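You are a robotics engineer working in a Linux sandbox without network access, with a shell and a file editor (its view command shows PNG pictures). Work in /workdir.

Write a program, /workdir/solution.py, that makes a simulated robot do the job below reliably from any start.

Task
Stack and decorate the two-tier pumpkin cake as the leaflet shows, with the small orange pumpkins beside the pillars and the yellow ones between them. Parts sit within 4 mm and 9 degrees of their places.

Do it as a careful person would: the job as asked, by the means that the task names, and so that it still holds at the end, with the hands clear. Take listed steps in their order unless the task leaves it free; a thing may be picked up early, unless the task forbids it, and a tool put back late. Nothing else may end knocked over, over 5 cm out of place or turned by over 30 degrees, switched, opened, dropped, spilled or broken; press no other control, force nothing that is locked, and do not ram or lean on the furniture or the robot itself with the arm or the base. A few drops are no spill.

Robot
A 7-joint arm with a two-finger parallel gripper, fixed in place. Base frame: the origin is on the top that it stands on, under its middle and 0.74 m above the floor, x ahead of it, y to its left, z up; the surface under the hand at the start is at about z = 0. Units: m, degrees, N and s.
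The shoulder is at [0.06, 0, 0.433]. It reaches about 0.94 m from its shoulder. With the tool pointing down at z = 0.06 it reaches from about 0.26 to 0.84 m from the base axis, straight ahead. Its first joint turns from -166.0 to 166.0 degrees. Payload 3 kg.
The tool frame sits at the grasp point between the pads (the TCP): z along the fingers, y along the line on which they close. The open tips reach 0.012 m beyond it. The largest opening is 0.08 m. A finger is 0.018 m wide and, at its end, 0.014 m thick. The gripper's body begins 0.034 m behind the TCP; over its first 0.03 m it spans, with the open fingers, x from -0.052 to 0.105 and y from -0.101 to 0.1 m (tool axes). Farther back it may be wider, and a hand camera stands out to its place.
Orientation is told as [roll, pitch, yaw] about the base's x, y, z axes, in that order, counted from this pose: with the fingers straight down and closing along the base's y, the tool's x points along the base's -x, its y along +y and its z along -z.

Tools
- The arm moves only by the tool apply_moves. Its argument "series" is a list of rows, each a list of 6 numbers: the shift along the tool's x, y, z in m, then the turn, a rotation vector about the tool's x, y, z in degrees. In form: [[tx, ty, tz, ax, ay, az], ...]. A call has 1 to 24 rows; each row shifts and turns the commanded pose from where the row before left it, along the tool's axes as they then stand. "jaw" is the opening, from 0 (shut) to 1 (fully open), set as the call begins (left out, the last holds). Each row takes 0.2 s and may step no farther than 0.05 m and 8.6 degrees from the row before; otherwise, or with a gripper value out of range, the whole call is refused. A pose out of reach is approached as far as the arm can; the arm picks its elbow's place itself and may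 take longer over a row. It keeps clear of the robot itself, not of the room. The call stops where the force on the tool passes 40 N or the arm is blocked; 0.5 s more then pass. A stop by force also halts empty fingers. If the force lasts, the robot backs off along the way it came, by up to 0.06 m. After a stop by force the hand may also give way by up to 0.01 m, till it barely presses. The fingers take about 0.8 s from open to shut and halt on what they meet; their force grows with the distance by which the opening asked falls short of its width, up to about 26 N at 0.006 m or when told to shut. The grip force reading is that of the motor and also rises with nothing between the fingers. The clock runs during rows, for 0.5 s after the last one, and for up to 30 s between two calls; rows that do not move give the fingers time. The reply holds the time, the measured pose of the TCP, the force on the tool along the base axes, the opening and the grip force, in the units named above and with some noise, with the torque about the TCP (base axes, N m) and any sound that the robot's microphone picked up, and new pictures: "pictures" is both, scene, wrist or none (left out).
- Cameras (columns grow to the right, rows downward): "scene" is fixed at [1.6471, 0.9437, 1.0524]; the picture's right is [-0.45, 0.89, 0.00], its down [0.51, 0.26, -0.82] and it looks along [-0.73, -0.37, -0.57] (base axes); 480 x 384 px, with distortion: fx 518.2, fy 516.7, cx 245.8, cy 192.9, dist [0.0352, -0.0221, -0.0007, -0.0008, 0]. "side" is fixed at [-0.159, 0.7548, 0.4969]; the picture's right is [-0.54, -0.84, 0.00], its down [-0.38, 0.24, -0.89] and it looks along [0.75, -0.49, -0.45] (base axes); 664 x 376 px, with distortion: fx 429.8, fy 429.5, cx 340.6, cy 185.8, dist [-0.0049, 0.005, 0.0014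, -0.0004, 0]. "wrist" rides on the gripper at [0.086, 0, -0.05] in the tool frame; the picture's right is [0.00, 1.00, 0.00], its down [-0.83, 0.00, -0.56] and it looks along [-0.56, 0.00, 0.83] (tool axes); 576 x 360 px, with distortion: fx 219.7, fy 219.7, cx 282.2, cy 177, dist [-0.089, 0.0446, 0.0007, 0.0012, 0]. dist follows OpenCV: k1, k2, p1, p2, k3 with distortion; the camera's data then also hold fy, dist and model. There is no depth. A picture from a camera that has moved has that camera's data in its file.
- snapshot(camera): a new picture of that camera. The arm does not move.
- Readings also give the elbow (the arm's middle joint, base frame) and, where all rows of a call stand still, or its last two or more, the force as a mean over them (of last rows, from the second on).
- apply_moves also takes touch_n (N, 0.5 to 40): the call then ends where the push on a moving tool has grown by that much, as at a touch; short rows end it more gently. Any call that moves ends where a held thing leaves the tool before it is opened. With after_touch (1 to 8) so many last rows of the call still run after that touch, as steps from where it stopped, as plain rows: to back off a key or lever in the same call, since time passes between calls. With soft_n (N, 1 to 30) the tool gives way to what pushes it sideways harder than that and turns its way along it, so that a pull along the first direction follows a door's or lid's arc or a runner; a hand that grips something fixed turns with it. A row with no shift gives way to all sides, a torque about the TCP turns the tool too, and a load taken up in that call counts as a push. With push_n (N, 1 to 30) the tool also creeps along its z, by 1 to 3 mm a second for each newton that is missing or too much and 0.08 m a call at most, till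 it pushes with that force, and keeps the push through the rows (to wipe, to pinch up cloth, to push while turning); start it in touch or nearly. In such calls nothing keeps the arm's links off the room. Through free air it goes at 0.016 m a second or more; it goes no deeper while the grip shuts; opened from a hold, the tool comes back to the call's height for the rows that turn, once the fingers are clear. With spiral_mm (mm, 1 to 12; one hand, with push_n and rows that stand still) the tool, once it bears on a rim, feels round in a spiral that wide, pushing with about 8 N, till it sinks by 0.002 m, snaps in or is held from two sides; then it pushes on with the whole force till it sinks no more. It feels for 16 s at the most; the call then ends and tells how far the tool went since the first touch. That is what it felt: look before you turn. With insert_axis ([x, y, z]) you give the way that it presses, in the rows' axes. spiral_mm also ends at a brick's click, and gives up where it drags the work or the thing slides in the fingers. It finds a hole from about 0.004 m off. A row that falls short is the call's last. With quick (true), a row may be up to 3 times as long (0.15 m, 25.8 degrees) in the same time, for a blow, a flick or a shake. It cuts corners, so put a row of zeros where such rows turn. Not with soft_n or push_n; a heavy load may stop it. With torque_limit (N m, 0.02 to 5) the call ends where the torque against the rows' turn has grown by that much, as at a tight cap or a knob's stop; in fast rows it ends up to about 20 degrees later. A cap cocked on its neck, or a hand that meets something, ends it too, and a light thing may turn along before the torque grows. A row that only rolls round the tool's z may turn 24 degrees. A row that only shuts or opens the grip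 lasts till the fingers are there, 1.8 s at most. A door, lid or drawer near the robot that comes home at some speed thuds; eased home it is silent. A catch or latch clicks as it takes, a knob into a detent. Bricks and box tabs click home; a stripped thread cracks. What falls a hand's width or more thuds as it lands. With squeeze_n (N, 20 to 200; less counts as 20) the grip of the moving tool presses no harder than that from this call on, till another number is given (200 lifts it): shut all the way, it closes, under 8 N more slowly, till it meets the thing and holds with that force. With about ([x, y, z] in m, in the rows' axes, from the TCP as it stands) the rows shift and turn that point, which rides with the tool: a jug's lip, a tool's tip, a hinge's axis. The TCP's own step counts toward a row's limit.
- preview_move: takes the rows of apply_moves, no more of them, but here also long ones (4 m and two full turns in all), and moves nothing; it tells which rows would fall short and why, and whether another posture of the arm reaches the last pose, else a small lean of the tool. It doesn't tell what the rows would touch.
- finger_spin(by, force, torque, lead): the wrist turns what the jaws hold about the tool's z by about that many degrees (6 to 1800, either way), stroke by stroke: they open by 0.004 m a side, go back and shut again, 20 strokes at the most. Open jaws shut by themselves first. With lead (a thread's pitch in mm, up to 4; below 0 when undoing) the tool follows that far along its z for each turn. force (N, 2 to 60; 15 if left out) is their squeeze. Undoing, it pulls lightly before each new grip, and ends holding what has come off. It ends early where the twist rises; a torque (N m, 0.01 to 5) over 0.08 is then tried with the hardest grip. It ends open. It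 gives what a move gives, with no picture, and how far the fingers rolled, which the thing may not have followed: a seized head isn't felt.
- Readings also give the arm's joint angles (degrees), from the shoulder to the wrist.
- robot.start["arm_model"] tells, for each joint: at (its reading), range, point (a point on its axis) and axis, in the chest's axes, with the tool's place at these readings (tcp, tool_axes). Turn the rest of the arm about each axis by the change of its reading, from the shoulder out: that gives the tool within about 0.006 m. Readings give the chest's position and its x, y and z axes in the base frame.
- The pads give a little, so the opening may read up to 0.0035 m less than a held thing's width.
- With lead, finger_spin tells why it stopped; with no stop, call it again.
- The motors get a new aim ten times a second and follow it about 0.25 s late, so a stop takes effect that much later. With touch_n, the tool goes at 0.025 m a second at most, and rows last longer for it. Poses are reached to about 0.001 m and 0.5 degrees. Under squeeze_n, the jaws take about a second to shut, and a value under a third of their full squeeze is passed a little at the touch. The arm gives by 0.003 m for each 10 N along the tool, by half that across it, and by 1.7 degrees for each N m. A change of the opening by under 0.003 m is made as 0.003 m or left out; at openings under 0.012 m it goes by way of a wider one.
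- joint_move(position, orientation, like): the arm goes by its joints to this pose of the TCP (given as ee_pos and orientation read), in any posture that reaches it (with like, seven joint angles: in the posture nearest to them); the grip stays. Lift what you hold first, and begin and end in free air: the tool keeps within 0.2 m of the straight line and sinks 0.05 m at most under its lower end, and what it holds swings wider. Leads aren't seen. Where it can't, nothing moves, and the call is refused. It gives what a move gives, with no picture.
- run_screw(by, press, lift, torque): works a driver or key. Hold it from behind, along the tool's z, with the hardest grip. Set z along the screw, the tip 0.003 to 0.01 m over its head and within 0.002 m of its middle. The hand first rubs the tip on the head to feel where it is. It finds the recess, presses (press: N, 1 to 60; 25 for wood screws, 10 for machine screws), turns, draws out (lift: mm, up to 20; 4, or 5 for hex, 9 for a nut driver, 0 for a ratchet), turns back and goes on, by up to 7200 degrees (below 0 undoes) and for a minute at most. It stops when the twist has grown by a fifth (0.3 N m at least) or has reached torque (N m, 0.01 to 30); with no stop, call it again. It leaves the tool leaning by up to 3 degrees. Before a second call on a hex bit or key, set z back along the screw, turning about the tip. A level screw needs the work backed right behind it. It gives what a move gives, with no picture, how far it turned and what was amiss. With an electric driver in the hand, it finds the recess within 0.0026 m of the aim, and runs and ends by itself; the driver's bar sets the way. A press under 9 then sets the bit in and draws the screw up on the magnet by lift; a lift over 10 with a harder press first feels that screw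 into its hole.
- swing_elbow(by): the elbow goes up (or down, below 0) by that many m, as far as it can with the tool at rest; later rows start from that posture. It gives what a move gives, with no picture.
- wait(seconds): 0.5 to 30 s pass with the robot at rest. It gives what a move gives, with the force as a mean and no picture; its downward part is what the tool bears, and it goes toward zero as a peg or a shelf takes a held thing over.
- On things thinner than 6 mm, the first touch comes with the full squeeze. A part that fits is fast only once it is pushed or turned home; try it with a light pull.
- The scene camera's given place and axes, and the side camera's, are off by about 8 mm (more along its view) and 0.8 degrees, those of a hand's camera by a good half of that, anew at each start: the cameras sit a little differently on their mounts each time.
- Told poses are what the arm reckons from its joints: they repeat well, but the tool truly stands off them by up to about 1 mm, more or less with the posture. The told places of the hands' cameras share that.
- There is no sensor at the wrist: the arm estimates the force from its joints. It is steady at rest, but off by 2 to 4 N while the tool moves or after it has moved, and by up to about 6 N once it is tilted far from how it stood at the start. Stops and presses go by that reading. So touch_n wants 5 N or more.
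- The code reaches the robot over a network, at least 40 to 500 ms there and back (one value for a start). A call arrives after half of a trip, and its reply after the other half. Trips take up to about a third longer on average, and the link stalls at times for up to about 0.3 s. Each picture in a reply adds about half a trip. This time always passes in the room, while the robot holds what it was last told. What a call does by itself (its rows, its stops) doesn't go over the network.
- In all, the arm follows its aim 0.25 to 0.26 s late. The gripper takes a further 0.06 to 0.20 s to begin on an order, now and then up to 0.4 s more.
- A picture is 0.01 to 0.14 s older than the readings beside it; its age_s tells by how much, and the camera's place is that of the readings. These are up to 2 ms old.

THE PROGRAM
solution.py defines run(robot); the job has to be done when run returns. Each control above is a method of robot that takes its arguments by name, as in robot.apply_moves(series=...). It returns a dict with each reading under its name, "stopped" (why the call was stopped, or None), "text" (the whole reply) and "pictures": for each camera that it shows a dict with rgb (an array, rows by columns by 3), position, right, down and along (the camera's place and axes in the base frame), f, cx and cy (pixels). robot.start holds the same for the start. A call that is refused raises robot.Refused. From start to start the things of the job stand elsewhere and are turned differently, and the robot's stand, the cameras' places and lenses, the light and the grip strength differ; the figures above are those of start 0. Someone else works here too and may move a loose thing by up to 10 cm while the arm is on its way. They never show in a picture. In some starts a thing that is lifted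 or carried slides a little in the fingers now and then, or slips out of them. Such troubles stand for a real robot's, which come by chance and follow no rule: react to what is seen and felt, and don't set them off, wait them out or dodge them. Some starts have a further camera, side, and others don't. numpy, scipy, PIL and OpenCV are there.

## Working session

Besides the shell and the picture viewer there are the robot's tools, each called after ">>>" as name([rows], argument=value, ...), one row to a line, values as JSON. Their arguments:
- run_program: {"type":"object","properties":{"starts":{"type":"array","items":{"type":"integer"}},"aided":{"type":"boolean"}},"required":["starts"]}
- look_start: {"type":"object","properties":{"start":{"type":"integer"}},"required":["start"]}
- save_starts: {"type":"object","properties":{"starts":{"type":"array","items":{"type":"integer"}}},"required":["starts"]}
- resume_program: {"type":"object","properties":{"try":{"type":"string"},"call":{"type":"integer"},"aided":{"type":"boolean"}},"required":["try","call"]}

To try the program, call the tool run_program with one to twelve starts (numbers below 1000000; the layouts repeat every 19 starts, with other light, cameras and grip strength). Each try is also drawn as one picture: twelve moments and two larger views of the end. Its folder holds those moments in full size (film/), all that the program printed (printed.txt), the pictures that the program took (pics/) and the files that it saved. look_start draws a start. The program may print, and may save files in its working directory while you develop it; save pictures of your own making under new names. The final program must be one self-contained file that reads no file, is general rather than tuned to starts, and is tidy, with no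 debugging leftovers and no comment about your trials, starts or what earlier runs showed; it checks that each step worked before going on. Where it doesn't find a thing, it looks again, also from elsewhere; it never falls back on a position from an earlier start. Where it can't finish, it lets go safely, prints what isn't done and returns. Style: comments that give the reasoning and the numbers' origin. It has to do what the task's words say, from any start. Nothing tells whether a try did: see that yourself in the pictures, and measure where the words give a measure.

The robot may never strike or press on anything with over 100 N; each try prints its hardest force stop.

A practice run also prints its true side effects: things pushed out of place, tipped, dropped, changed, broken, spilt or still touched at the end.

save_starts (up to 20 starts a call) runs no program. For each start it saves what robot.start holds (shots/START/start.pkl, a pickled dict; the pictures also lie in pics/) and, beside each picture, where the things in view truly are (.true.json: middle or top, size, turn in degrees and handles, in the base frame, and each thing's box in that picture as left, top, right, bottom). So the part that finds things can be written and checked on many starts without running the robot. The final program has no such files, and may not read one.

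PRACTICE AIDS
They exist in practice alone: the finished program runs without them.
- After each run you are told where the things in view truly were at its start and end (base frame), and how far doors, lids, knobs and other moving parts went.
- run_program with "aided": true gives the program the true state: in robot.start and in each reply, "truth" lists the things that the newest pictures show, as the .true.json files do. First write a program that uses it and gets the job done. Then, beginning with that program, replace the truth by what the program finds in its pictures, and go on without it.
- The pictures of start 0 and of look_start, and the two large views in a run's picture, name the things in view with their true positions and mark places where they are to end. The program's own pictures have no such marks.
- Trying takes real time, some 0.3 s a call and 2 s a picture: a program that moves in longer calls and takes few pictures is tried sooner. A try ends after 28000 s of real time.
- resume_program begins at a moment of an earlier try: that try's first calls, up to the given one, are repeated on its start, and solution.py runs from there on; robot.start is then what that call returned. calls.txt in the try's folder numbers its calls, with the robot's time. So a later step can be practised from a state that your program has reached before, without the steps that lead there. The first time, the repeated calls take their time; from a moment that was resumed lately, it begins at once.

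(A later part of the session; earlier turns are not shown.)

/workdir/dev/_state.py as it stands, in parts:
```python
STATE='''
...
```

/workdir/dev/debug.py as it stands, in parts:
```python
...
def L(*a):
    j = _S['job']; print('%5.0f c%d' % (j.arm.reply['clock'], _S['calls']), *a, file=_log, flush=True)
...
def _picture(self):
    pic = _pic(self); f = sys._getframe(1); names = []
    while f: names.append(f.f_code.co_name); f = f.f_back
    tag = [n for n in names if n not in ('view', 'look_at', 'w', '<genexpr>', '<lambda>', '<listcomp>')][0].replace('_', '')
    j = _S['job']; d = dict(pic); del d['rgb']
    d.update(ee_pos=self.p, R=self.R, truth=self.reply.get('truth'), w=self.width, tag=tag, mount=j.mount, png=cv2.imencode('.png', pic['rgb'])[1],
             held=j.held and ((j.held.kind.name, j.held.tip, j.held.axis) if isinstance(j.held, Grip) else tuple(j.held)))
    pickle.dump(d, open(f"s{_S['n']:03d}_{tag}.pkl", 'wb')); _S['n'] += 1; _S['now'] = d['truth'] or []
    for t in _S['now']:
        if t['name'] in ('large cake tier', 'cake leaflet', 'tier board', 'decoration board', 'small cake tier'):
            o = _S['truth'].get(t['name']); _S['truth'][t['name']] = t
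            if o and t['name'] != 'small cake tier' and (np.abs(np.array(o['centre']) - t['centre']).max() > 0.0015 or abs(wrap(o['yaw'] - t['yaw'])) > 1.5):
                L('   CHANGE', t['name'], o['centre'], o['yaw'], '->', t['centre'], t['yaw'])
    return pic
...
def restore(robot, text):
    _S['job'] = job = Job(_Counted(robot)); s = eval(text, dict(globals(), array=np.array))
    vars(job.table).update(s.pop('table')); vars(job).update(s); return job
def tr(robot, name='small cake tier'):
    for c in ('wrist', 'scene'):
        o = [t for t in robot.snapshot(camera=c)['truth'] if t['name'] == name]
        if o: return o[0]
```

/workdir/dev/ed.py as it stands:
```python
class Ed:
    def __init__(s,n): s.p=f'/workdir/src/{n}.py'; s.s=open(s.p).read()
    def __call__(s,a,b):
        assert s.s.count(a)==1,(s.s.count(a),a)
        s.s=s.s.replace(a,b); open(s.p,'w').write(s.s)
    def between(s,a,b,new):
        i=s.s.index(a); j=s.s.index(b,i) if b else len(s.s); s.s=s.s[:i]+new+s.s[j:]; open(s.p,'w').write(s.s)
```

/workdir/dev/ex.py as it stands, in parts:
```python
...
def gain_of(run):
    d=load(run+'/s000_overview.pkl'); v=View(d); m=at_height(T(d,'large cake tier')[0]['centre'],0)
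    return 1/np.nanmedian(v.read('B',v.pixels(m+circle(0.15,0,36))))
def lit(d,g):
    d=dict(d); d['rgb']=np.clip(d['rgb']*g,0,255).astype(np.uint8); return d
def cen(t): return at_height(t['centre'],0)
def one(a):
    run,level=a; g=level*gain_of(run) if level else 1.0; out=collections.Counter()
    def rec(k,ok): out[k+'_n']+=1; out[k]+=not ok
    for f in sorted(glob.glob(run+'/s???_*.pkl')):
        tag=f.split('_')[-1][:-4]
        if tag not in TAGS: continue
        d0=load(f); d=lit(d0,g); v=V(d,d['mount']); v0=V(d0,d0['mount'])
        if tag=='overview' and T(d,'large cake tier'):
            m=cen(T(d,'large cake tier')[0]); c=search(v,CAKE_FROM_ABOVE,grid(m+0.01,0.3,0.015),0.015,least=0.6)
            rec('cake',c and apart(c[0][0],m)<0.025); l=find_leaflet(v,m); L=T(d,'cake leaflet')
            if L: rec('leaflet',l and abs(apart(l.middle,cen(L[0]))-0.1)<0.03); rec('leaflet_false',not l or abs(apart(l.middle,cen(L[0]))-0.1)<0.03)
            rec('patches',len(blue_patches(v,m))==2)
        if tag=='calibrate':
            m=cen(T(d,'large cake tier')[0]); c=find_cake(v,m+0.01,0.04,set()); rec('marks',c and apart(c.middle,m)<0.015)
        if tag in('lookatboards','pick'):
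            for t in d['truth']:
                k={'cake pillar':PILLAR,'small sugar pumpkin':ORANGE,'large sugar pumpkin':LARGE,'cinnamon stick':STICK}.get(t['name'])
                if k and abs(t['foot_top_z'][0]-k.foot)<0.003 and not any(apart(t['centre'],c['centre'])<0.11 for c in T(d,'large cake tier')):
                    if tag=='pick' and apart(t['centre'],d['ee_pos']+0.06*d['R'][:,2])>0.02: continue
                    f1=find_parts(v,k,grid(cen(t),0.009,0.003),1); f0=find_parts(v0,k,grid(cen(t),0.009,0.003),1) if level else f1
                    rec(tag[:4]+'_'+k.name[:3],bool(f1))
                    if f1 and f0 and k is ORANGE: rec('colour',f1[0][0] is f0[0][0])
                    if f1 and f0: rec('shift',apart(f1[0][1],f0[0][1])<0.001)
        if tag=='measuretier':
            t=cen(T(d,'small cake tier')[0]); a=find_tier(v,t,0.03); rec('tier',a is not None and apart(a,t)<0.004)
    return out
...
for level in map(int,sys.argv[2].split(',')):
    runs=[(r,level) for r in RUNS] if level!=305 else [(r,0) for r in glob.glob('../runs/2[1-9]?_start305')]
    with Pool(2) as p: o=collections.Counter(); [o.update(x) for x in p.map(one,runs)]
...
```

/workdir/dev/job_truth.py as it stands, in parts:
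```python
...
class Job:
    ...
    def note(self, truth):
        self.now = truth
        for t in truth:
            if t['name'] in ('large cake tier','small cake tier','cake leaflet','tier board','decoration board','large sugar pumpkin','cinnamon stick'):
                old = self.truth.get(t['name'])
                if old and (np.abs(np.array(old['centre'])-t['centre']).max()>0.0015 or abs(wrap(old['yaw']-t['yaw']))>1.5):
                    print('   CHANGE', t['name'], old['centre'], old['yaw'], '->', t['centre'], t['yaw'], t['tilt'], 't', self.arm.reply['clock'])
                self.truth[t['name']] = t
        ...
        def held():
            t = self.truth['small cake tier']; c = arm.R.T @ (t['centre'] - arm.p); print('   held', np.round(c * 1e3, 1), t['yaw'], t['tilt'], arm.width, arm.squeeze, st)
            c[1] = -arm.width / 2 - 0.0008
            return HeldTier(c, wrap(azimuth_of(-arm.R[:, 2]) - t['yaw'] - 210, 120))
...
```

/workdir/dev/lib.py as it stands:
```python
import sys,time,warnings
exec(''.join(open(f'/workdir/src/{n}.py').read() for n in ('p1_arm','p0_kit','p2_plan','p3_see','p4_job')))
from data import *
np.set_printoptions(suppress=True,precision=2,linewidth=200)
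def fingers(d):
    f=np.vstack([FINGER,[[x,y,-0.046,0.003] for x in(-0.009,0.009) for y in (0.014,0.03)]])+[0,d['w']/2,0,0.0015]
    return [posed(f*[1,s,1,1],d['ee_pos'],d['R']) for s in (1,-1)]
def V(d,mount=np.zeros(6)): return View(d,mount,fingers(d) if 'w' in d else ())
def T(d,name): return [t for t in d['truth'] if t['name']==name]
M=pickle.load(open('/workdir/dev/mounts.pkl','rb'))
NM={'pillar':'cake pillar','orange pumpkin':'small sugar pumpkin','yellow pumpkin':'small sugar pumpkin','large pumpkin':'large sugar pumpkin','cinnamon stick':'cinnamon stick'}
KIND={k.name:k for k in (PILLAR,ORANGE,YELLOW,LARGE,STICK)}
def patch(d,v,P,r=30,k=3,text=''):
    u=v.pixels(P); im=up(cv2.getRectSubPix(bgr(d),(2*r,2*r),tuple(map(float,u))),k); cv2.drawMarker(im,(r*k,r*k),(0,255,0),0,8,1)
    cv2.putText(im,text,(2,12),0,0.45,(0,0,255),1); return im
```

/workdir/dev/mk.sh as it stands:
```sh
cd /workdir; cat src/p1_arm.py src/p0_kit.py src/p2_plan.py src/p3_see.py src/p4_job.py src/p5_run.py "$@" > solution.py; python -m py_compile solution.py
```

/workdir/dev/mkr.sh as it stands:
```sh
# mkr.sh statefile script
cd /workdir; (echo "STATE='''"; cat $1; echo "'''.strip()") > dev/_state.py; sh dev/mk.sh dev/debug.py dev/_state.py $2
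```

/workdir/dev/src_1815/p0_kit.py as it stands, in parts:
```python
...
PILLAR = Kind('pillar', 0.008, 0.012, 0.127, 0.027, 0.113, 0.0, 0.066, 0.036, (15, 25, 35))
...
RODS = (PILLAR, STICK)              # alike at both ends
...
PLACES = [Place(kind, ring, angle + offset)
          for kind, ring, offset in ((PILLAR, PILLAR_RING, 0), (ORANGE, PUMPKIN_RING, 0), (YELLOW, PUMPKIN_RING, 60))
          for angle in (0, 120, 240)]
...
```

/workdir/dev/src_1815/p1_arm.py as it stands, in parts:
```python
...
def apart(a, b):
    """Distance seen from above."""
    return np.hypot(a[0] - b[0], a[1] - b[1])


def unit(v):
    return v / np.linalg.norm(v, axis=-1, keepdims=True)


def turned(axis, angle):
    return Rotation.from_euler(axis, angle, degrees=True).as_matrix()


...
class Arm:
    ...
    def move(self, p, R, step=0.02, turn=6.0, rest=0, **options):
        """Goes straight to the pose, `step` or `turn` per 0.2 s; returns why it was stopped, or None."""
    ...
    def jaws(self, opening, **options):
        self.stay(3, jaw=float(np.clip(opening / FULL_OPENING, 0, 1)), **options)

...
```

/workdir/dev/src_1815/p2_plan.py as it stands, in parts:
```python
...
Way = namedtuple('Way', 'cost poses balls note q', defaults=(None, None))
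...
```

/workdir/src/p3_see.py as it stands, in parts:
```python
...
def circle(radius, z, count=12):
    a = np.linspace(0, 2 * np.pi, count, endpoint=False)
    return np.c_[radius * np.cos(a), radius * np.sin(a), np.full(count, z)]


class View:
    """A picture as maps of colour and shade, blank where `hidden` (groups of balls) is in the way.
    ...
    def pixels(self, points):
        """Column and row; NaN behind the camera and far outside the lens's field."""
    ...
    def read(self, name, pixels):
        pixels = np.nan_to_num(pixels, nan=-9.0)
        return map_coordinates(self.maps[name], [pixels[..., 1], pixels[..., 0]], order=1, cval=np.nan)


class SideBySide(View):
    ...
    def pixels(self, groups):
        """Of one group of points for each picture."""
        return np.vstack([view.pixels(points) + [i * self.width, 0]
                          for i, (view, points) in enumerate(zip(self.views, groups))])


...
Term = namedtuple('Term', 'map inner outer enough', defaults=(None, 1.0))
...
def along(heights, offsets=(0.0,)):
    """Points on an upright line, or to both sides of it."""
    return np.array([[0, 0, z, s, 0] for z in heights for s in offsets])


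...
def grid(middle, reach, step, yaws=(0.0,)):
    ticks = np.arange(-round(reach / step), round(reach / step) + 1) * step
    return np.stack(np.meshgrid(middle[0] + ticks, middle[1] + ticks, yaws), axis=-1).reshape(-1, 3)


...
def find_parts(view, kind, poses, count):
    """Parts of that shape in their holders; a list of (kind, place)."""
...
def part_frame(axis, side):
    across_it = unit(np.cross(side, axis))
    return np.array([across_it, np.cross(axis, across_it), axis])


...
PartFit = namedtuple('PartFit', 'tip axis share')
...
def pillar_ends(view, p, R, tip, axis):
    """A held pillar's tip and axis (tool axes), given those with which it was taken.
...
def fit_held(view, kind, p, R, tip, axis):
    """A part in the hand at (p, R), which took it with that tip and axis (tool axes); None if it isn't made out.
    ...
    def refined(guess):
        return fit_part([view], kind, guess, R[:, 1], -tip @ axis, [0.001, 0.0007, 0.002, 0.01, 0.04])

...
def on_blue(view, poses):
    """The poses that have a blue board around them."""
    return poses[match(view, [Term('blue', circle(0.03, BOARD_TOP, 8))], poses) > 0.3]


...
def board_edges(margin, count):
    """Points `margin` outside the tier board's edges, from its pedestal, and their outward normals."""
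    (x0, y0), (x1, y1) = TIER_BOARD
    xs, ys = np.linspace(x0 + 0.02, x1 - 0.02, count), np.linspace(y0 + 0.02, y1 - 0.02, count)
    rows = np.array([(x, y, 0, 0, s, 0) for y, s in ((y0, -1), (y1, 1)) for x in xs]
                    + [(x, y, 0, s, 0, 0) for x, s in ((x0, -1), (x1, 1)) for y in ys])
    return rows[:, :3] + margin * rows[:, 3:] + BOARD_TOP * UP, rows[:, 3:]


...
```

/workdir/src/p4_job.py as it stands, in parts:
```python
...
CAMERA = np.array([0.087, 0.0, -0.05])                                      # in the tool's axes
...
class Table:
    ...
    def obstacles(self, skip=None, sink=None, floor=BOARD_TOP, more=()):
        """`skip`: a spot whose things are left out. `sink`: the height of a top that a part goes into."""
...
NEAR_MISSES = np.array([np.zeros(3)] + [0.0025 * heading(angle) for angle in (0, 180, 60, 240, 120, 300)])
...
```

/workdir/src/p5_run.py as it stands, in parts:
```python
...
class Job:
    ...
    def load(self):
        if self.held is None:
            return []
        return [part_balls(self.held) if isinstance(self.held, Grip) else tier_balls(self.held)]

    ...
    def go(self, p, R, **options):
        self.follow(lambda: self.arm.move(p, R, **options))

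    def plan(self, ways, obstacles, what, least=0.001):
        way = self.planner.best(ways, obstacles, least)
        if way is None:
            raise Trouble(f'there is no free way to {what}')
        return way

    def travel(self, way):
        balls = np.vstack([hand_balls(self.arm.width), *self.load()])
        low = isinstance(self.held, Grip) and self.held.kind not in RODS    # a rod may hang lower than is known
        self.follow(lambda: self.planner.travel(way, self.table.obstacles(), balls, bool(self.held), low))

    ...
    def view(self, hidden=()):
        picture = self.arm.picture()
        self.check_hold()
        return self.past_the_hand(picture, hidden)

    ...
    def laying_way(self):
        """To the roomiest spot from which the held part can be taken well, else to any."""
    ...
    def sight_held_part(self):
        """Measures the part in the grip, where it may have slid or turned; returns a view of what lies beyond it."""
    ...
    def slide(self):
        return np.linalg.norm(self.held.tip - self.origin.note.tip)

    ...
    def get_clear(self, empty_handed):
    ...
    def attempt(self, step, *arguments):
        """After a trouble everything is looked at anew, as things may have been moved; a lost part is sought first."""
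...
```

View /workdir/dev/a.png

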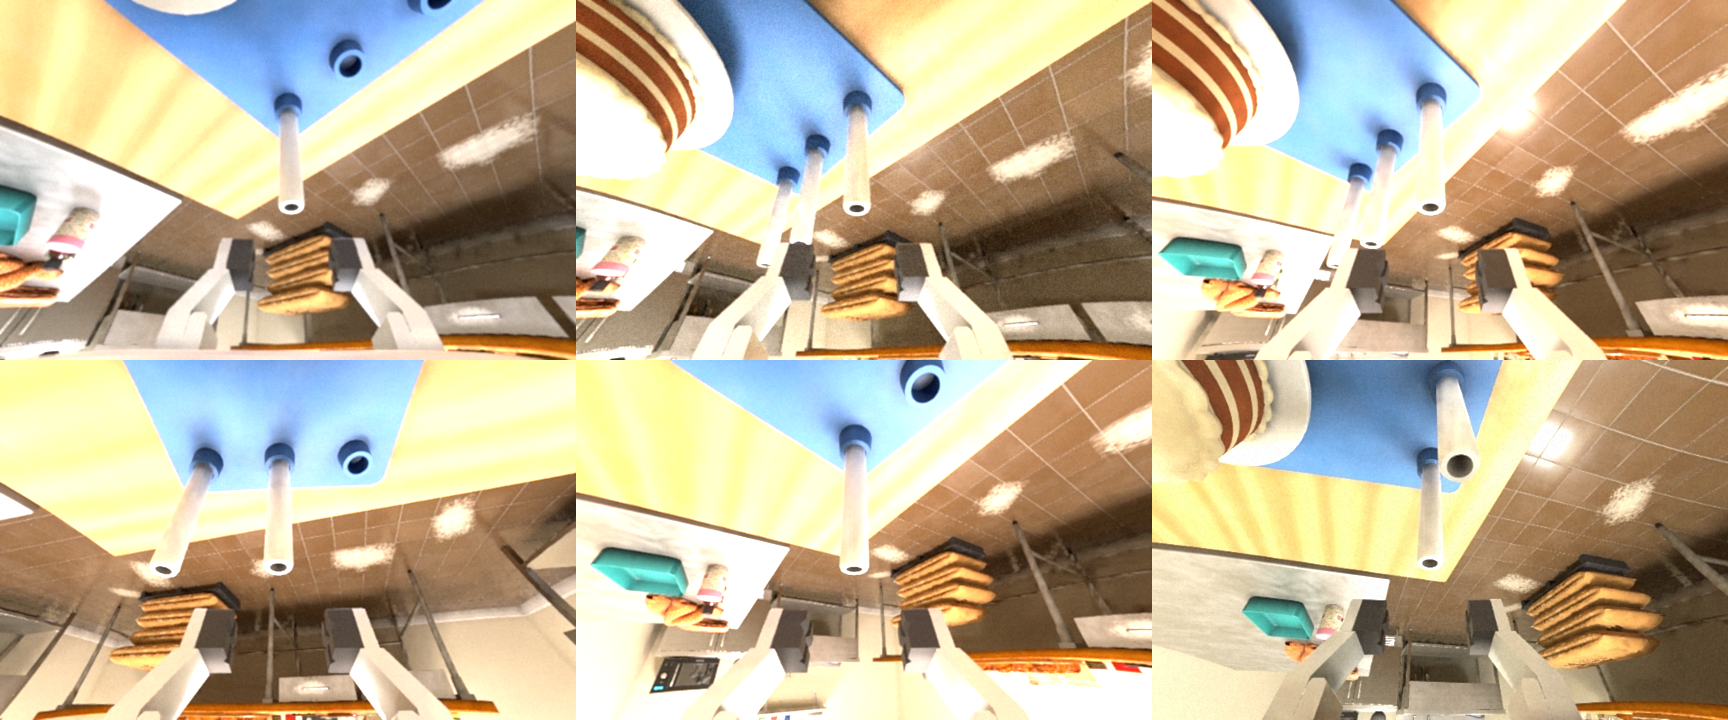

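```bash
cd /workdir/dev; python - <<'E'
from ed import Ed
Ed('p3_see')("Term('neutral', along(shaft), along(shaft, (-0.012, 0.012))),","Term('neutral', along(shaft), along(shaft, (-0.012, 0.012)), 0.6),")
E
cat > t5.py <<'E'
src=open('ex.py').read(); exec(src[:src.index('def one')])
def one(run):
    fp=n=0
    for f in sorted(glob.glob(run+'/s???_lookatboards.pkl'))[:3]:
        d=load(f); v=V(d,d['mount'])
        for b in T(d,'tier board')+T(d,'decoration board'):
            for k,p in find_parts(v,PILLAR,on_blue(v,grid(cen(b),0.2,0.003)),3):
                n+=1
                if not any(apart(p,t['centre'])<0.008 for t in T(d,'cake pillar')): fp+=1; print(f[8:],p)
    return fp,n
with Pool(2) as p: print(np.sum(p.map(one,sorted(glob.glob('../runs/20[4569]_start*')+glob.glob('../runs/211_start*'))),axis=0))
E
time python t5.py
cat > t6.py <<'E'
src=open('ex.py').read(); exec(src[:src.index('def one')])
def one(a):
    run,level=a; out=[]
    fs=sorted(glob.glob(run+'/s???_sightheldpart.pkl'))
    try: g=level*gain_of(run) if level else 1.0
    except Exception: return []
    for f in fs:
        d=load(f)
        if not d['held'] or d['held'][0]!='pillar' or not d['truth']: continue
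        _,tip,axis=d['held']; p,R=d['ee_pos'],d['R']; v=View(lit(d,g),d['mount'])
        if abs(axis@unit(CAMERA))>0.8: continue
        m0=p+R@(tip+axis*0.0575); t=min(T(d,'cake pillar'),key=lambda t:np.linalg.norm(t['centre']-m0),default=None)
        if t is None or np.linalg.norm(t['centre']-m0)>0.04: continue
        fit=fit_held(v,PILLAR,p,R,tip,axis); m=fit.tip+0.0575*fit.axis
        F=part_frame(R@axis,R[:,1])
        out.append((f[8:25],F@(t['centre']-m)*1e3,F@(t['centre']-m0)*1e3,t['tilt'],fit.share))
    return out
RR=sorted(glob.glob('../runs/20[0-9]_start*')+glob.glob('../runs/19[0-9]_start*')+glob.glob('../runs/18[0-9]_start*'))
for level in map(int,sys.argv[1].split(',')):
    with Pool(2) as p: o=sum(p.map(one,[(r,level) for r in RR] if level!=305 else [(r,0) for r in glob.glob('../runs/2[1-9]?_start305')]),[])
    e=np.array([np.hypot(*r[1][:2]) for r in o]); print(level,len(o),np.percentile(e,[50,90,98,100]),(e>3).sum())
    for r in o:
        if np.hypot(*r[1][:2])>3.5 or (level==0 and np.linalg.norm(r[2])>4): print(' ',r[0],r[1].round(1),r[2].round(1),r[3],round(r[4],2))
E
time python t6.py 0,150,185,305 | cut -c1-100 | head -70
```

```text
[  0 126]
0 295 [1.12 2.19 2.95 3.76] 6
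  188_start203/s015 [-0.3 -0.6  0.2] [  1.3   0.8 -18.5] 0 0.71
  189_start206/s009 [-2.7 -0.3 19.5] [-3.7 -0.4 18.7] 7 0.78
  189_start206/s014 [-3.6 -0.9 18.8] [-5.  -0.3 19.3] 7 0.76
  196_start216/s012 [-2.3  0.4  1.4] [ -2.5  -0.4 -13.5] 0 0.7
  198_start223/s014 [ 1.5  0.9 -0.9] [ -1.1   0.2 -24.5] 3 0.6
  198_start223/s021 [ 3.7  0.7 -1.4] [ 10.4   1.  -25. ] 3 0.76
  198_start232/s015 [0.2 0.1 1.4] [  0.4  -0.  -17.1] 0 0.85
  198_start232/s016 [ 0.  -0.2  0.7] [  5.9   0.5 -11.8] 6 0.62
  198_start232/s023 [-1.3 -0.   1.7] [  8.    0.8 -10.3] 8 0.65
  199_start223/s000 [ 2.3 -0.  -0.8] [ -0.4  -0.3 -25.3] 2 0.64
  200_start232/s000 [-0.3  1.2  1.1] [  0.3   0.7 -17.7] 0 0.75
  205_start253/s008 [ 0.8 -1.6  0.5] [  1.9  -0.8 -12.5] 1 0.69
  205_start258/s011 [-2.4  1.5  0.3] [ -2.6   0.5 -19.2] 0 0.81
150 291 [1.19 2.47 3.57 4.66] 18
  186_start3/s014_s [-3.6  0.4  0.4] [-1.5  0.2  0.5] 0 0.76
  187_start9/s012_s [ 3.5  0.5 -0.7] [ 0.3  0.4 -0.5] 0 0.56
  189_start206/s014 [-4.4 -1.  19.4] [-5.  -0.3 19.3] 7 0.76
  198_start223/s021 [ 3.5  0.5 -1.2] [ 10.4   1.  -25. ] 3 0.7
  202_start235/s012 [ 4.6  0.3 -0. ] [0.3 0.4 0.2] 0 0.64
  202_start240/s009 [ 4.3 -0.2 -0.4] [-0.1  0.3  0.2] 0 0.61
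  205_start257/s012 [ 3.7  0.5 -1. ] [0.2 0.4 0.6] 0 0.61
  205_start259/s009 [ 4.1 -0.8 -0.8] [-0.6 -0.5  0.1] 0 0.6
185 291 [ 1.63  4.86  6.28 11.99] 65
  183_start25/s008_ [ 6.1  0.3 -0.6] [-0.2 -0.7  0.8] 0 0.54
  183_start25/s014_ [5.6 0.9 0.4] [ 0.6  0.6 -0.4] 0 0.57
  186_start3/s014_s [-3.5  0.4  0.4] [-1.5  0.2  0.5] 0 0.71
  187_start9/s012_s [ 6.9  0.4 -1.2] [ 0.3  0.4 -0.5] 0 0.57
  188_start203/s009 [ 4.8 -1.1 -0.5] [ 0.8  0.  -0.6] 0 0.55
  188_start207/s008 [ 5.  -0.5  0.3] [ 0.1 -0.   0.3] 0 0.58
  189_start201/s008 [-3.8  2.2  0.4] [-2.2  1.1  0.3] 0 0.53
  189_start201/s014 [-4.3 -0.3 -0.2] [-3.3 -0.1 -0.4] 0 0.46
  189_start206/s009 [-3.7 -0.4 20.1] [-3.7 -0.4 18.7] 7 0.74
  189_start206/s014 [-4.7 -1.  19.7] [-5.  -0.3 19.3] 7 0.8
  190_start218/s009 [ 4.4 -0.2 -0.1] [0.  0.6 0.1] 0 0.58
  190_start218/s015 [ 5. -1. -0.] [ 1.   0.2 -0.4] 0 0.7
  190_start224/s011 [ 5.7 -0.2  0. ] [ 0.1  0.5 -0.3] 0 0.47
  190_start224/s014 [6.9 0.  0.3] [0.5 0.6 0.4] 0 0.6
  196_start213/s008 [ 5.  -0.1  0.1] [0.4 0.4 0.3] 0 0.47
  196_start213/s011 [ 4.2 -0.5  0. ] [ 0.4 -0.1 -0.3] 0 0.67
  196_start213/s022 [ 5.6  0.1 -0.1] [-0.5 -0.   0.4] 0 0.43
  196_start217/s011 [ 6.1 -0.3  0.4] [1.  0.1 0.7] 0 0.52
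  198_start221/s009 [ 3.7  0.4 -1. ] [-0.6  0.7 -0.3] 0 0.55
  198_start223/s021 [ 4.5  0.7 -1.7] [ 10.4   1.  -25. ] 3 0.62
  198_start232/s009 [ 5.2 -1.  -0.7] [0.5 0.  0.8] 0 0.52
  198_start232/s016 [8.5 0.2 1.2] [  5.9   0.5 -11.8] 6 0.66
  198_start232/s023 [12.   0.7  2.4] [  8.    0.8 -10.3] 8 0.62
  198_start236/s008 [ 4.6 -0.4 -0.9] [-0.1 -0.2  0.2] 0 0.47
  198_start236/s011 [ 4.5 -0.3 -0.2] [ 0.9 -0.2  0.1] 0 0.51
  198_start236/s014 [ 4.2  0.2 -0.7] [ 0.6 -0.  -0.6] 0 0.6
  201_start229/s008 [ 5.2 -0.5 -0.8] [ 2.1  0.6 -0.2] 0 0.46
  201_start233/s012 [ 3.5  0.4 -0.5] [ 0.   0.5 -0.2] 0 0.6
  201_start233/s013 [3.8 0.3 1.7] [2.7 0.2 0.1] 5 0.59
  202_start235/s009 [6.4 0.8 0.4] [1.1 0.5 0.6] 0 0.42
  202_start235/s012 [ 9.   0.4 -0.6] [0.3 0.4 0.2] 0 0.64
  202_start235/s015 [ 3.2  2.4 -0.2] [-1.8  1.   0.8] 0 0.49
  202_start237/s008 [ 5.8 -0.4  0.4] [ 0.2 -0.6  0.5] 0 0.53
  202_start238/s014 [6.2 0.2 0.9] [-1.  -0.1 -0.1] 0 0.64
  202_start240/s009 [ 5.3 -0.1 -0.4] [-0.1  0.3  0.2] 0 0.46
  204_start246/s011 [4.6 0.6 0.3] [0.2 0.9 0.9] 0 0.7
  204_start248/s008 [ 5.7 -0.8  0.1] [1.  0.3 0.4] 0 0.59
  204_start249/s010 [-4.4  0.1  1.3] [ 0.1 -0.3  0.5] 0 0.45
  204_start250/s008 [ 5.6 -0.1 -0.5] [ 1.1 -0.5 -0.2] 0 0.51
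  204_start251/s011 [5.4 0.5 0.3] [-0.   0.2  0.8] 0 0.63
  205_start253/s014 [ 4.5 -1.8  0.8] [ 1.6 -1.  -0.8] 0 0.54
  205_start255/s011 [ 4.5  0.5 -0.4] [-0.5  0.5 -0.7] 0 0.65
  205_start256/s012 [4.1 0.8 0.2] [-0.2  0.1  0.7] 0 0.54
  205_start257/s012 [ 4.1  0.6 -0.9] [0.2 0.4 0.6] 0 0.61
  205_start259/s009 [ 4.5 -0.9 -0.8] [-0.6 -0.5  0.1] 0 0.57
  205_start261/s012 [ 4.  -0.8 -0.1] [ 1.  -0.7 -0.5] 0 0.63
real	0m4.109s
user	0m7.082s
sys	0m0.490s

real	0m29.946s
user	0m50.995s
sys	0m5.206s
```

```bash
cd /workdir/dev; python - <<'E'
from ed import Ed
e=Ed('p3_see')
e('''    the pitch. The limits are a third over what the shading alone comes to. The tip can be too faint
    against the icing, so an edge beyond it is only believed after a slide.
''','''    the pitch. The limits are a third over what the shading alone comes to. The tip can be too faint
    against the icing, so an edge beyond it, or any in overexposed white, is only believed after a slide.
''')
e('''    turn = turned('y', pitch if slid or pitch < 2 else 0.0)
''','''    glaring = np.any(view.read('B', view.pixels(p + (tip + tip_radius * arc) @ R.T)) > 240)
    turn = turned('y', pitch if slid or pitch < 2 and not glaring else 0.0)
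''')
E
time python t6.py 0,150,185,305 | grep -v "18[89]_start20[36]" | awk '/^[0-9]/{c=0;print;next} c++<7' | cut -c1-100
```

```text
0 295 [1.12 2.19 2.95 3.76] 6
  196_start216/s012 [-2.3  0.4  1.4] [ -2.5  -0.4 -13.5] 0 0.7
  198_start223/s014 [ 1.5  0.9 -0.9] [ -1.1   0.2 -24.5] 3 0.6
  198_start223/s021 [ 3.7  0.7 -1.4] [ 10.4   1.  -25. ] 3 0.76
  198_start232/s015 [0.2 0.1 1.4] [  0.4  -0.  -17.1] 0 0.85
  198_start232/s016 [ 0.  -0.2  0.7] [  5.9   0.5 -11.8] 6 0.62
  198_start232/s023 [-1.3 -0.   1.7] [  8.    0.8 -10.3] 8 0.65
  199_start223/s000 [ 2.3 -0.  -0.8] [ -0.4  -0.3 -25.3] 2 0.64
150 291 [1.17 2.47 3.57 4.66] 18
  186_start3/s014_s [-3.6  0.4  0.4] [-1.5  0.2  0.5] 0 0.76
  187_start9/s012_s [ 3.5  0.5 -0.7] [ 0.3  0.4 -0.5] 0 0.56
  198_start223/s021 [ 3.5  0.5 -1.2] [ 10.4   1.  -25. ] 3 0.7
  201_start233/s018 [3.4 1.  0.7] [ 0.7  0.4 -0.3] 6 0.64
  202_start235/s012 [ 4.6  0.3 -0. ] [0.3 0.4 0.2] 0 0.64
  202_start240/s009 [ 4.3 -0.2 -0.4] [-0.1  0.3  0.2] 0 0.61
  205_start257/s012 [ 3.7  0.5 -1. ] [0.2 0.4 0.6] 0 0.61
185 291 [ 1.64  4.91  6.28 11.99] 66
  183_start25/s008_ [ 6.1  0.3 -0.6] [-0.2 -0.7  0.8] 0 0.54
  183_start25/s014_ [5.6 0.9 0.4] [ 0.6  0.6 -0.4] 0 0.57
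  186_start3/s014_s [-3.5  0.4  0.4] [-1.5  0.2  0.5] 0 0.71
  187_start9/s012_s [ 6.9  0.4 -1.2] [ 0.3  0.4 -0.5] 0 0.57
  188_start207/s008 [ 5.  -0.5  0.3] [ 0.1 -0.   0.3] 0 0.58
  189_start201/s008 [-3.8  2.2  0.4] [-2.2  1.1  0.3] 0 0.53
  189_start201/s014 [-4.3 -0.3 -0.2] [-3.3 -0.1 -0.4] 0 0.46
305 3 [3.75 6.21 6.7  6.82] 2
  211_start305/s053 [ 3.5  1.2 -0.2] [-0.7  0.4  0.1] 0 0.58
  211_start305/s054 [6.8 0.7 0.4] [3.6 0.9 0.6] 7 0.59
real	0m27.687s
user	0m48.145s
sys	0m5.158s
```

```bash
cd /workdir/dev; python - <<'E'
from ed import Ed
e=Ed('p3_see')
e('''def pillar_ends(view, p, R, tip, axis):''','''def pillar_ends(view, p, R, tip, axis, glaring):''')
e('''an edge beyond it, or any in overexposed white, is only''','''an edge beyond it, or any in a glare, is only''')
e('''    glaring = np.any(view.read('B', view.pixels(p + (tip + tip_radius * arc) @ R.T)) > 240)
''','')
e('''        end, direction = pillar_ends(view, p, R, tip, axis)
        return refined((p + R @ end, R @ direction))
''','''        # Before overexposed icing its lower end fades away, and the rest of its outline misleads.
        glaring = np.any(view.read('B', view.pixels(p + R @ tip + circle(0.012, 0))) > 250)
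        end, direction = pillar_ends(view, p, R, tip, axis, glaring)
        return PartFit(p + R @ end, R @ direction, 0.0) if glaring else refined((p + R @ end, R @ direction))
''')
E
time python t6.py 0,150,185,305 | grep -v "18[89]_start20[36]" | awk '/^[0-9]/{c=0;print;next} c++<9' | cut -c1-100
```

```text
0 295 [1.1  2.19 2.95 3.76] 6
  196_start216/s012 [-2.3  0.4  1.4] [ -2.5  -0.4 -13.5] 0 0.7
  198_start223/s014 [ 1.5  0.9 -0.9] [ -1.1   0.2 -24.5] 3 0.6
  198_start223/s021 [ 3.7  0.7 -1.4] [ 10.4   1.  -25. ] 3 0.76
  198_start232/s015 [0.2 0.1 1.4] [  0.4  -0.  -17.1] 0 0.85
  198_start232/s016 [ 0.  -0.2  0.7] [  5.9   0.5 -11.8] 6 0.62
  198_start232/s023 [-1.3 -0.   1.7] [  8.    0.8 -10.3] 8 0.65
  199_start223/s000 [ 2.3 -0.  -0.8] [ -0.4  -0.3 -25.3] 2 0.64
  200_start232/s000 [-0.3  1.2  1.1] [  0.3   0.7 -17.7] 0 0.75
  205_start253/s008 [ 0.8 -1.6  0.5] [  1.9  -0.8 -12.5] 1 0.69
150 291 [0.88 1.86 3.32 4.47] 9
  186_start3/s014_s [-3.6  0.4  0.4] [-1.5  0.2  0.5] 0 0.76
  202_start240/s009 [ 4.3 -0.2 -0.4] [-0.1  0.3  0.2] 0 0.61
  205_start257/s012 [ 3.7  0.5 -1. ] [0.2 0.4 0.6] 0 0.61
185 291 [ 0.88  1.68  3.2  12.85] 7
  198_start223/s021 [ 4.   1.  -0.9] [ 10.4   1.  -25. ] 3 0.0
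  198_start232/s016 [8.1 0.5 1.2] [  5.9   0.5 -11.8] 6 0.0
  198_start232/s023 [12.8  0.8  2.1] [  8.    0.8 -10.3] 8 0.0
305 3 [0.99 3.18 3.62 3.73] 1
  211_start305/s054 [3.6 0.9 0.6] [3.6 0.9 0.6] 7 0.0
real	0m26.987s
user	0m45.250s
sys	0m5.415s
```

```bash
cd /workdir/dev; cat > e1.py <<'E'
from ed import Ed
e=Ed('p5_run')
e.between('    def put_back(self):','    def get_clear(','''    def return_poses(self):
        """The poses by which the held part was taken, for its tip as it now sits in the grip."""
        return [(p - R @ (self.held.tip - self.origin.note.tip), R) for p, R in self.origin.poses]

    def lower_back(self):
        """Feels for the held part's holder, or for the board; returns the shift at which it got down, or None."""
        above = Way(0.0, self.return_poses()[-1:], self.origin.balls[-1:])
        self.travel(self.plan([above], self.table.obstacles(), 'put it down', least=-0.01))
        if self.held.kind in RODS:      # its tip shows better against the board than against the icing
            self.sight_held_part()
        (grasp, R), (lifted, _) = self.return_poses()[2:4]
        for shift in NEAR_MISSES:
            self.go(lifted + shift, R, step=0.006)
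            self.arm.move(grasp + shift, R, step=0.002, touch_n=10)
            if self.arm.p[2] < grasp[2] + 0.006:
                return shift
        return None

    def put_back(self):
        """Takes the held part back to its holder; one that had fallen is laid down so that it can be taken better."""
        arm, shift = self.arm, NEAR_MISSES[0]
        if np.linalg.norm(arm.p - self.return_poses()[2][0]) > 0.008:       # else it has hardly left its place
            shift = self.lower_back()
        if shift is None:       # let go on its holder's rim, it would topple off the table
            self.go(*self.return_poses()[-1])
            self.origin = self.laying_way() or self.origin
            shift = self.lower_back()
        poses, planned = self.return_poses(), self.origin.note
        self.held, self.lost_at = None, None if (arm.R @ planned.axis)[2] > 0.97 else arm.p
        arm.jaws(planned.opening)
        for p, R in poses[1::-1]:
            self.go(p + (0 if shift is None else shift), R, step=0.005)

''')
E
python e1.py
cat > e.py <<'E'
QUIET=False
def run(robot):
    job=restore(robot,STATE)
    job.origin=job.origin._replace(poses=[(p+np.array([0.009,0,0]),R) for p,R in job.origin.poses])
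    job.put_back(); L(tr(robot,'cake pillar'))
    job.attempt(job.add_part,PLACES[0])
E
cd ..; sh dev/mkr.sh runs/211_start300/state022_set_in.txt dev/e.py
```

```text
(no output)
```

>>> resume_program(try="211_start300", call=22, aided=true)

```text
start 300: the program ran to its end; ended at 451 s after 275 calls; force stops 0; side effects: none; picture: runs/216_start300/film.png
truly, at the start (base frame, m): cake pillar middle [0.698, 0.315, 0.07], turned -166.0 degrees; cake pillar middle [0.762, 0.331, 0.07], turned -166.0 degrees; cake pillar middle [0.825, 0.347, 0.07], turned -166.0 degrees; small sugar pumpkin middle [0.254, 0.372, 0.036], turned -178.0 degrees; small sugar pumpkin middle [0.189, 0.37, 0.036], turned -178.0 degrees; small sugar pumpkin middle [0.191, 0.305, 0.036], turned -178.0 degrees; small sugar pumpkin middle [0.256, 0.307, 0.036], turned -178.0 degrees; small sugar pumpkin middle [0.124, 0.368, 0.036], turned -178.0 degrees; small sugar pumpkin middle [0.126, 0.303, 0.036], turned -178.0 degrees; small cake tier middle [0.798, 0.186, 0.073], turned -166.0 degrees; large sugar pumpkin middle [0.234, 0.212, 0.041], turned -178.0 degrees; cinnamon stick middle [0.149, 0.209, 0.032], turned -178.0 degrees; large cake tier middle [0.465, 0.205, 0.039], turned -180.0 degrees; decoration board middle [0.193, 0.26, 0.017], turned -178.0 degrees; cake leaflet middle [0.435, -0.077, 0.133], turned 178.0 degrees
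truly, at the end (base frame, m): cake pillar middle [0.465, 0.16, 0.069], turned -18.0 degrees; cake pillar middle [0.762, 0.331, 0.07], turned -166.0 degrees; cake pillar middle [0.825, 0.347, 0.07], turned -166.0 degrees; small sugar pumpkin middle [0.254, 0.372, 0.036], turned -178.0 degrees; small sugar pumpkin middle [0.189, 0.37, 0.036], turned -178.0 degrees; small sugar pumpkin middle [0.191, 0.305, 0.036], turned -178.0 degrees; small sugar pumpkin middle [0.256, 0.307, 0.036], turned -178.0 degrees; small sugar pumpkin middle [0.124, 0.368, 0.036], turned -178.0 degrees; small sugar pumpkin middle [0.126, 0.303, 0.036], turned -178.0 degrees; small cake tier middle [0.798, 0.186, 0.073], turned -166.0 degrees; large sugar pumpkin middle [0.234, 0.212, 0.041], turned -178.0 degrees; cinnamon stick middle [0.149, 0.209, 0.032], turned -178.0 degrees; large cake tier middle [0.465, 0.205, 0.038], turned -180.0 degrees; cake leaflet middle [0.435, -0.077, 0.133], turned 178.0 degrees; tier board middle [0.79, 0.22, 0.026], turned -166.0 degrees; decoration board middle [0.193, 0.26, 0.017], turned -178.0 degrees
TROUBLE set_in the pillar did not go into its hole
TROUBLE set_in the pillar stuck in its hole
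```

```bash
cd /workdir; cut -c1-190 runs/216_start300/log.txt
```

```text
   47 c4    STOP apply_moves stopped in row 4: the force on the tool changed by as much as was aske [-1.2, 1.6, 0.7]
   49 c6    STOP apply_moves stopped in row 5: the force on the tool changed by as much as was aske [0.1, 1.5, 0.0]
   51 c8    STOP apply_moves stopped in row 5: the force on the tool changed by as much as was aske [1.5, 1.2, 1.5]
   54 c10    STOP apply_moves stopped in row 5: the force on the tool changed by as much as was aske [1.2, 2.6, 0.7]
   56 c12    STOP apply_moves stopped in row 4: the force on the tool changed by as much as was aske [0.9, -0.1, -0.9]
   58 c14    STOP apply_moves stopped in row 4: the force on the tool changed by as much as was aske [0.2, 0.9, 0.3]
   60 c16    STOP apply_moves stopped in row 5: the force on the tool changed by as much as was aske [-0.2, 1.0, 1.4]
   97 c37 put_back 
   97 c37 {'name': 'cake pillar', 'centre': [0.218, 0.164, 0.019], 'size': [0.016, 0.016, 0.115], 'yaw': -130.0, 'tilt': 90, 'foot_top_z': [0.009, 0.03]}
   97 c37 check_holders False 10
  128 c47 find_fallen pillar (array([219.4, 162.6,  19.1]), 'err', array([-1.4,  1.4, -0.1]), 'tilt', 90, 90, 'share', np.float64(0.92))
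  147 c56 pick_up 0.0142 -60 [-87.5   0.6  60.2]
  170 c66 come_over (array([ 1.2, -0.1,  2.9]), 4) slid [0. 0. 0.] [0. 0. 0.]
  178 c74 enters MISS
  191 c85 enters MISS
  203 c96 enters MISS
  216 c107 enters MISS
  229 c118 enters MISS
  242 c129 enters MISS
  248 c134 enters MISS
  259 c144 enters MISS
  259 c144 TROUBLE in set_in the pillar did not go into its hole pic 6
  262 c145 back_off 
  267 c151 overview [466.8 206.6   0. ] [435.1  22.7   0. ] [97, 122]
  272 c156 locate_cake [466.2 203.9   0. ] 269.8
  292 c174 look_at_boards [] 10 True pics 11
  298 c179 come_over (array([ 1.2, -0. ,  3.3]), 4) slid [0. 0. 0.] [0. 0. 0.]
  312 c192 enters MISS
  324 c203    STOP apply_moves stopped in row 4: the force on the tool changed by as much as was aske [-0.4, 1.1, 2.2]
  327 c204 TROUBLE in set_in the pillar stuck in its hole pic 11
  329 c205 back_off 
  351 c221 put_back 
  354 c224 check_holders False 10
  378 c234 find_fallen pillar (array([768.3, 286.7,  19. ]), 'err', array([-1.3,  1.3,  0. ]), 'tilt', 90, 90, 'share', np.float64(0.86))
  402 c245 pick_up 0.0141 -72 [-96.1   0.   39.2]
  422 c256 come_over (array([ 0.6,  0.5, -0.6]), 0) slid [0. 0. 0.] [0. 0. 0.]
  451 c274 set_in [-1.1  1.1] [0.012, 0.127] 0
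```

View /workdir/runs/216_start300/film.png

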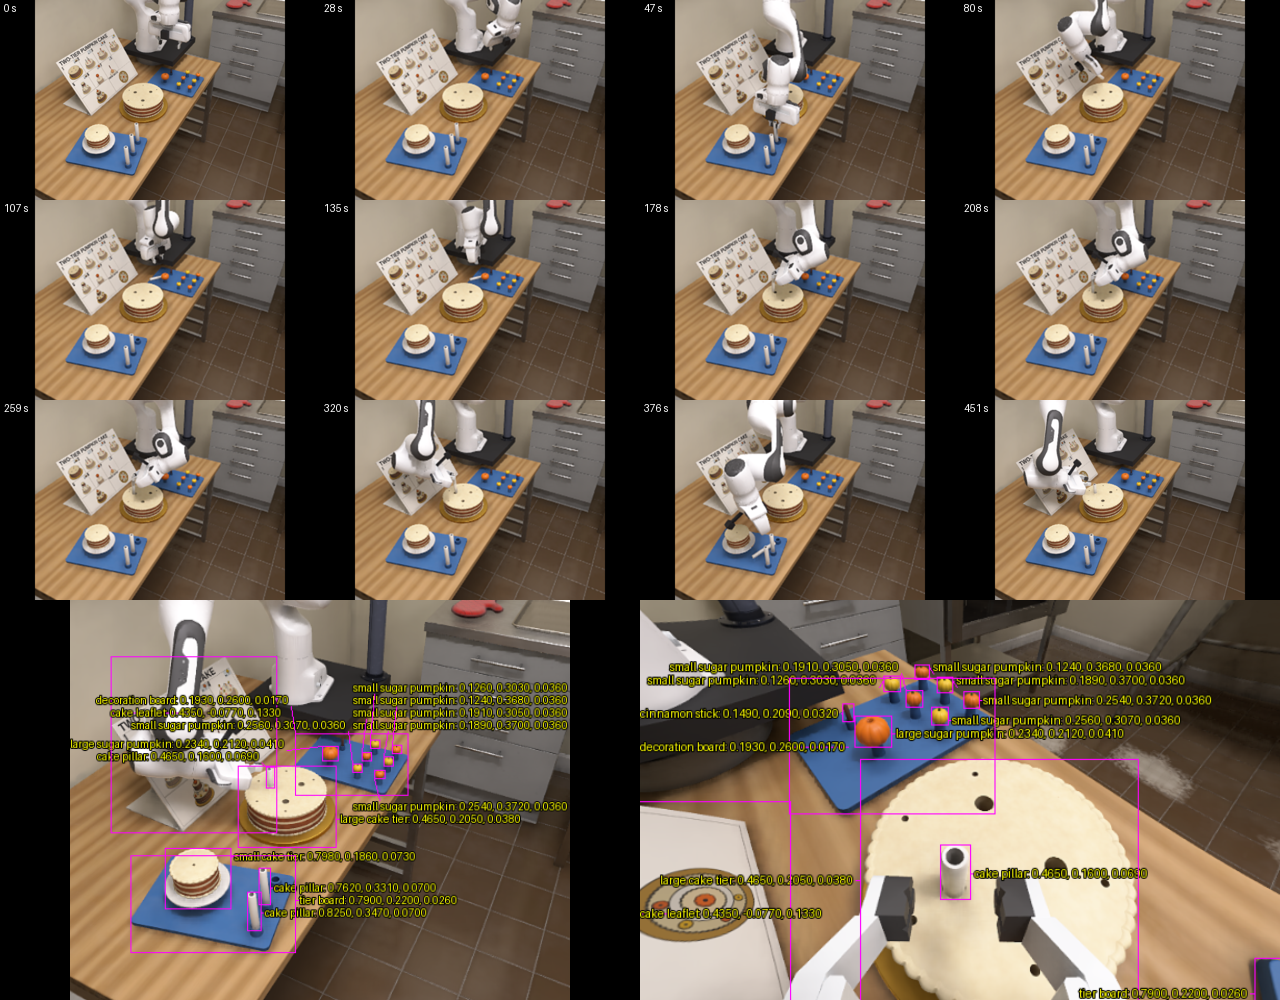

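```bash
cd /workdir; echo "QUIET=False" > dev/e.py; sh dev/mk.sh dev/debug.py dev/e.py; awk 'length>120' src/*.py
```

```text
(no output)
```

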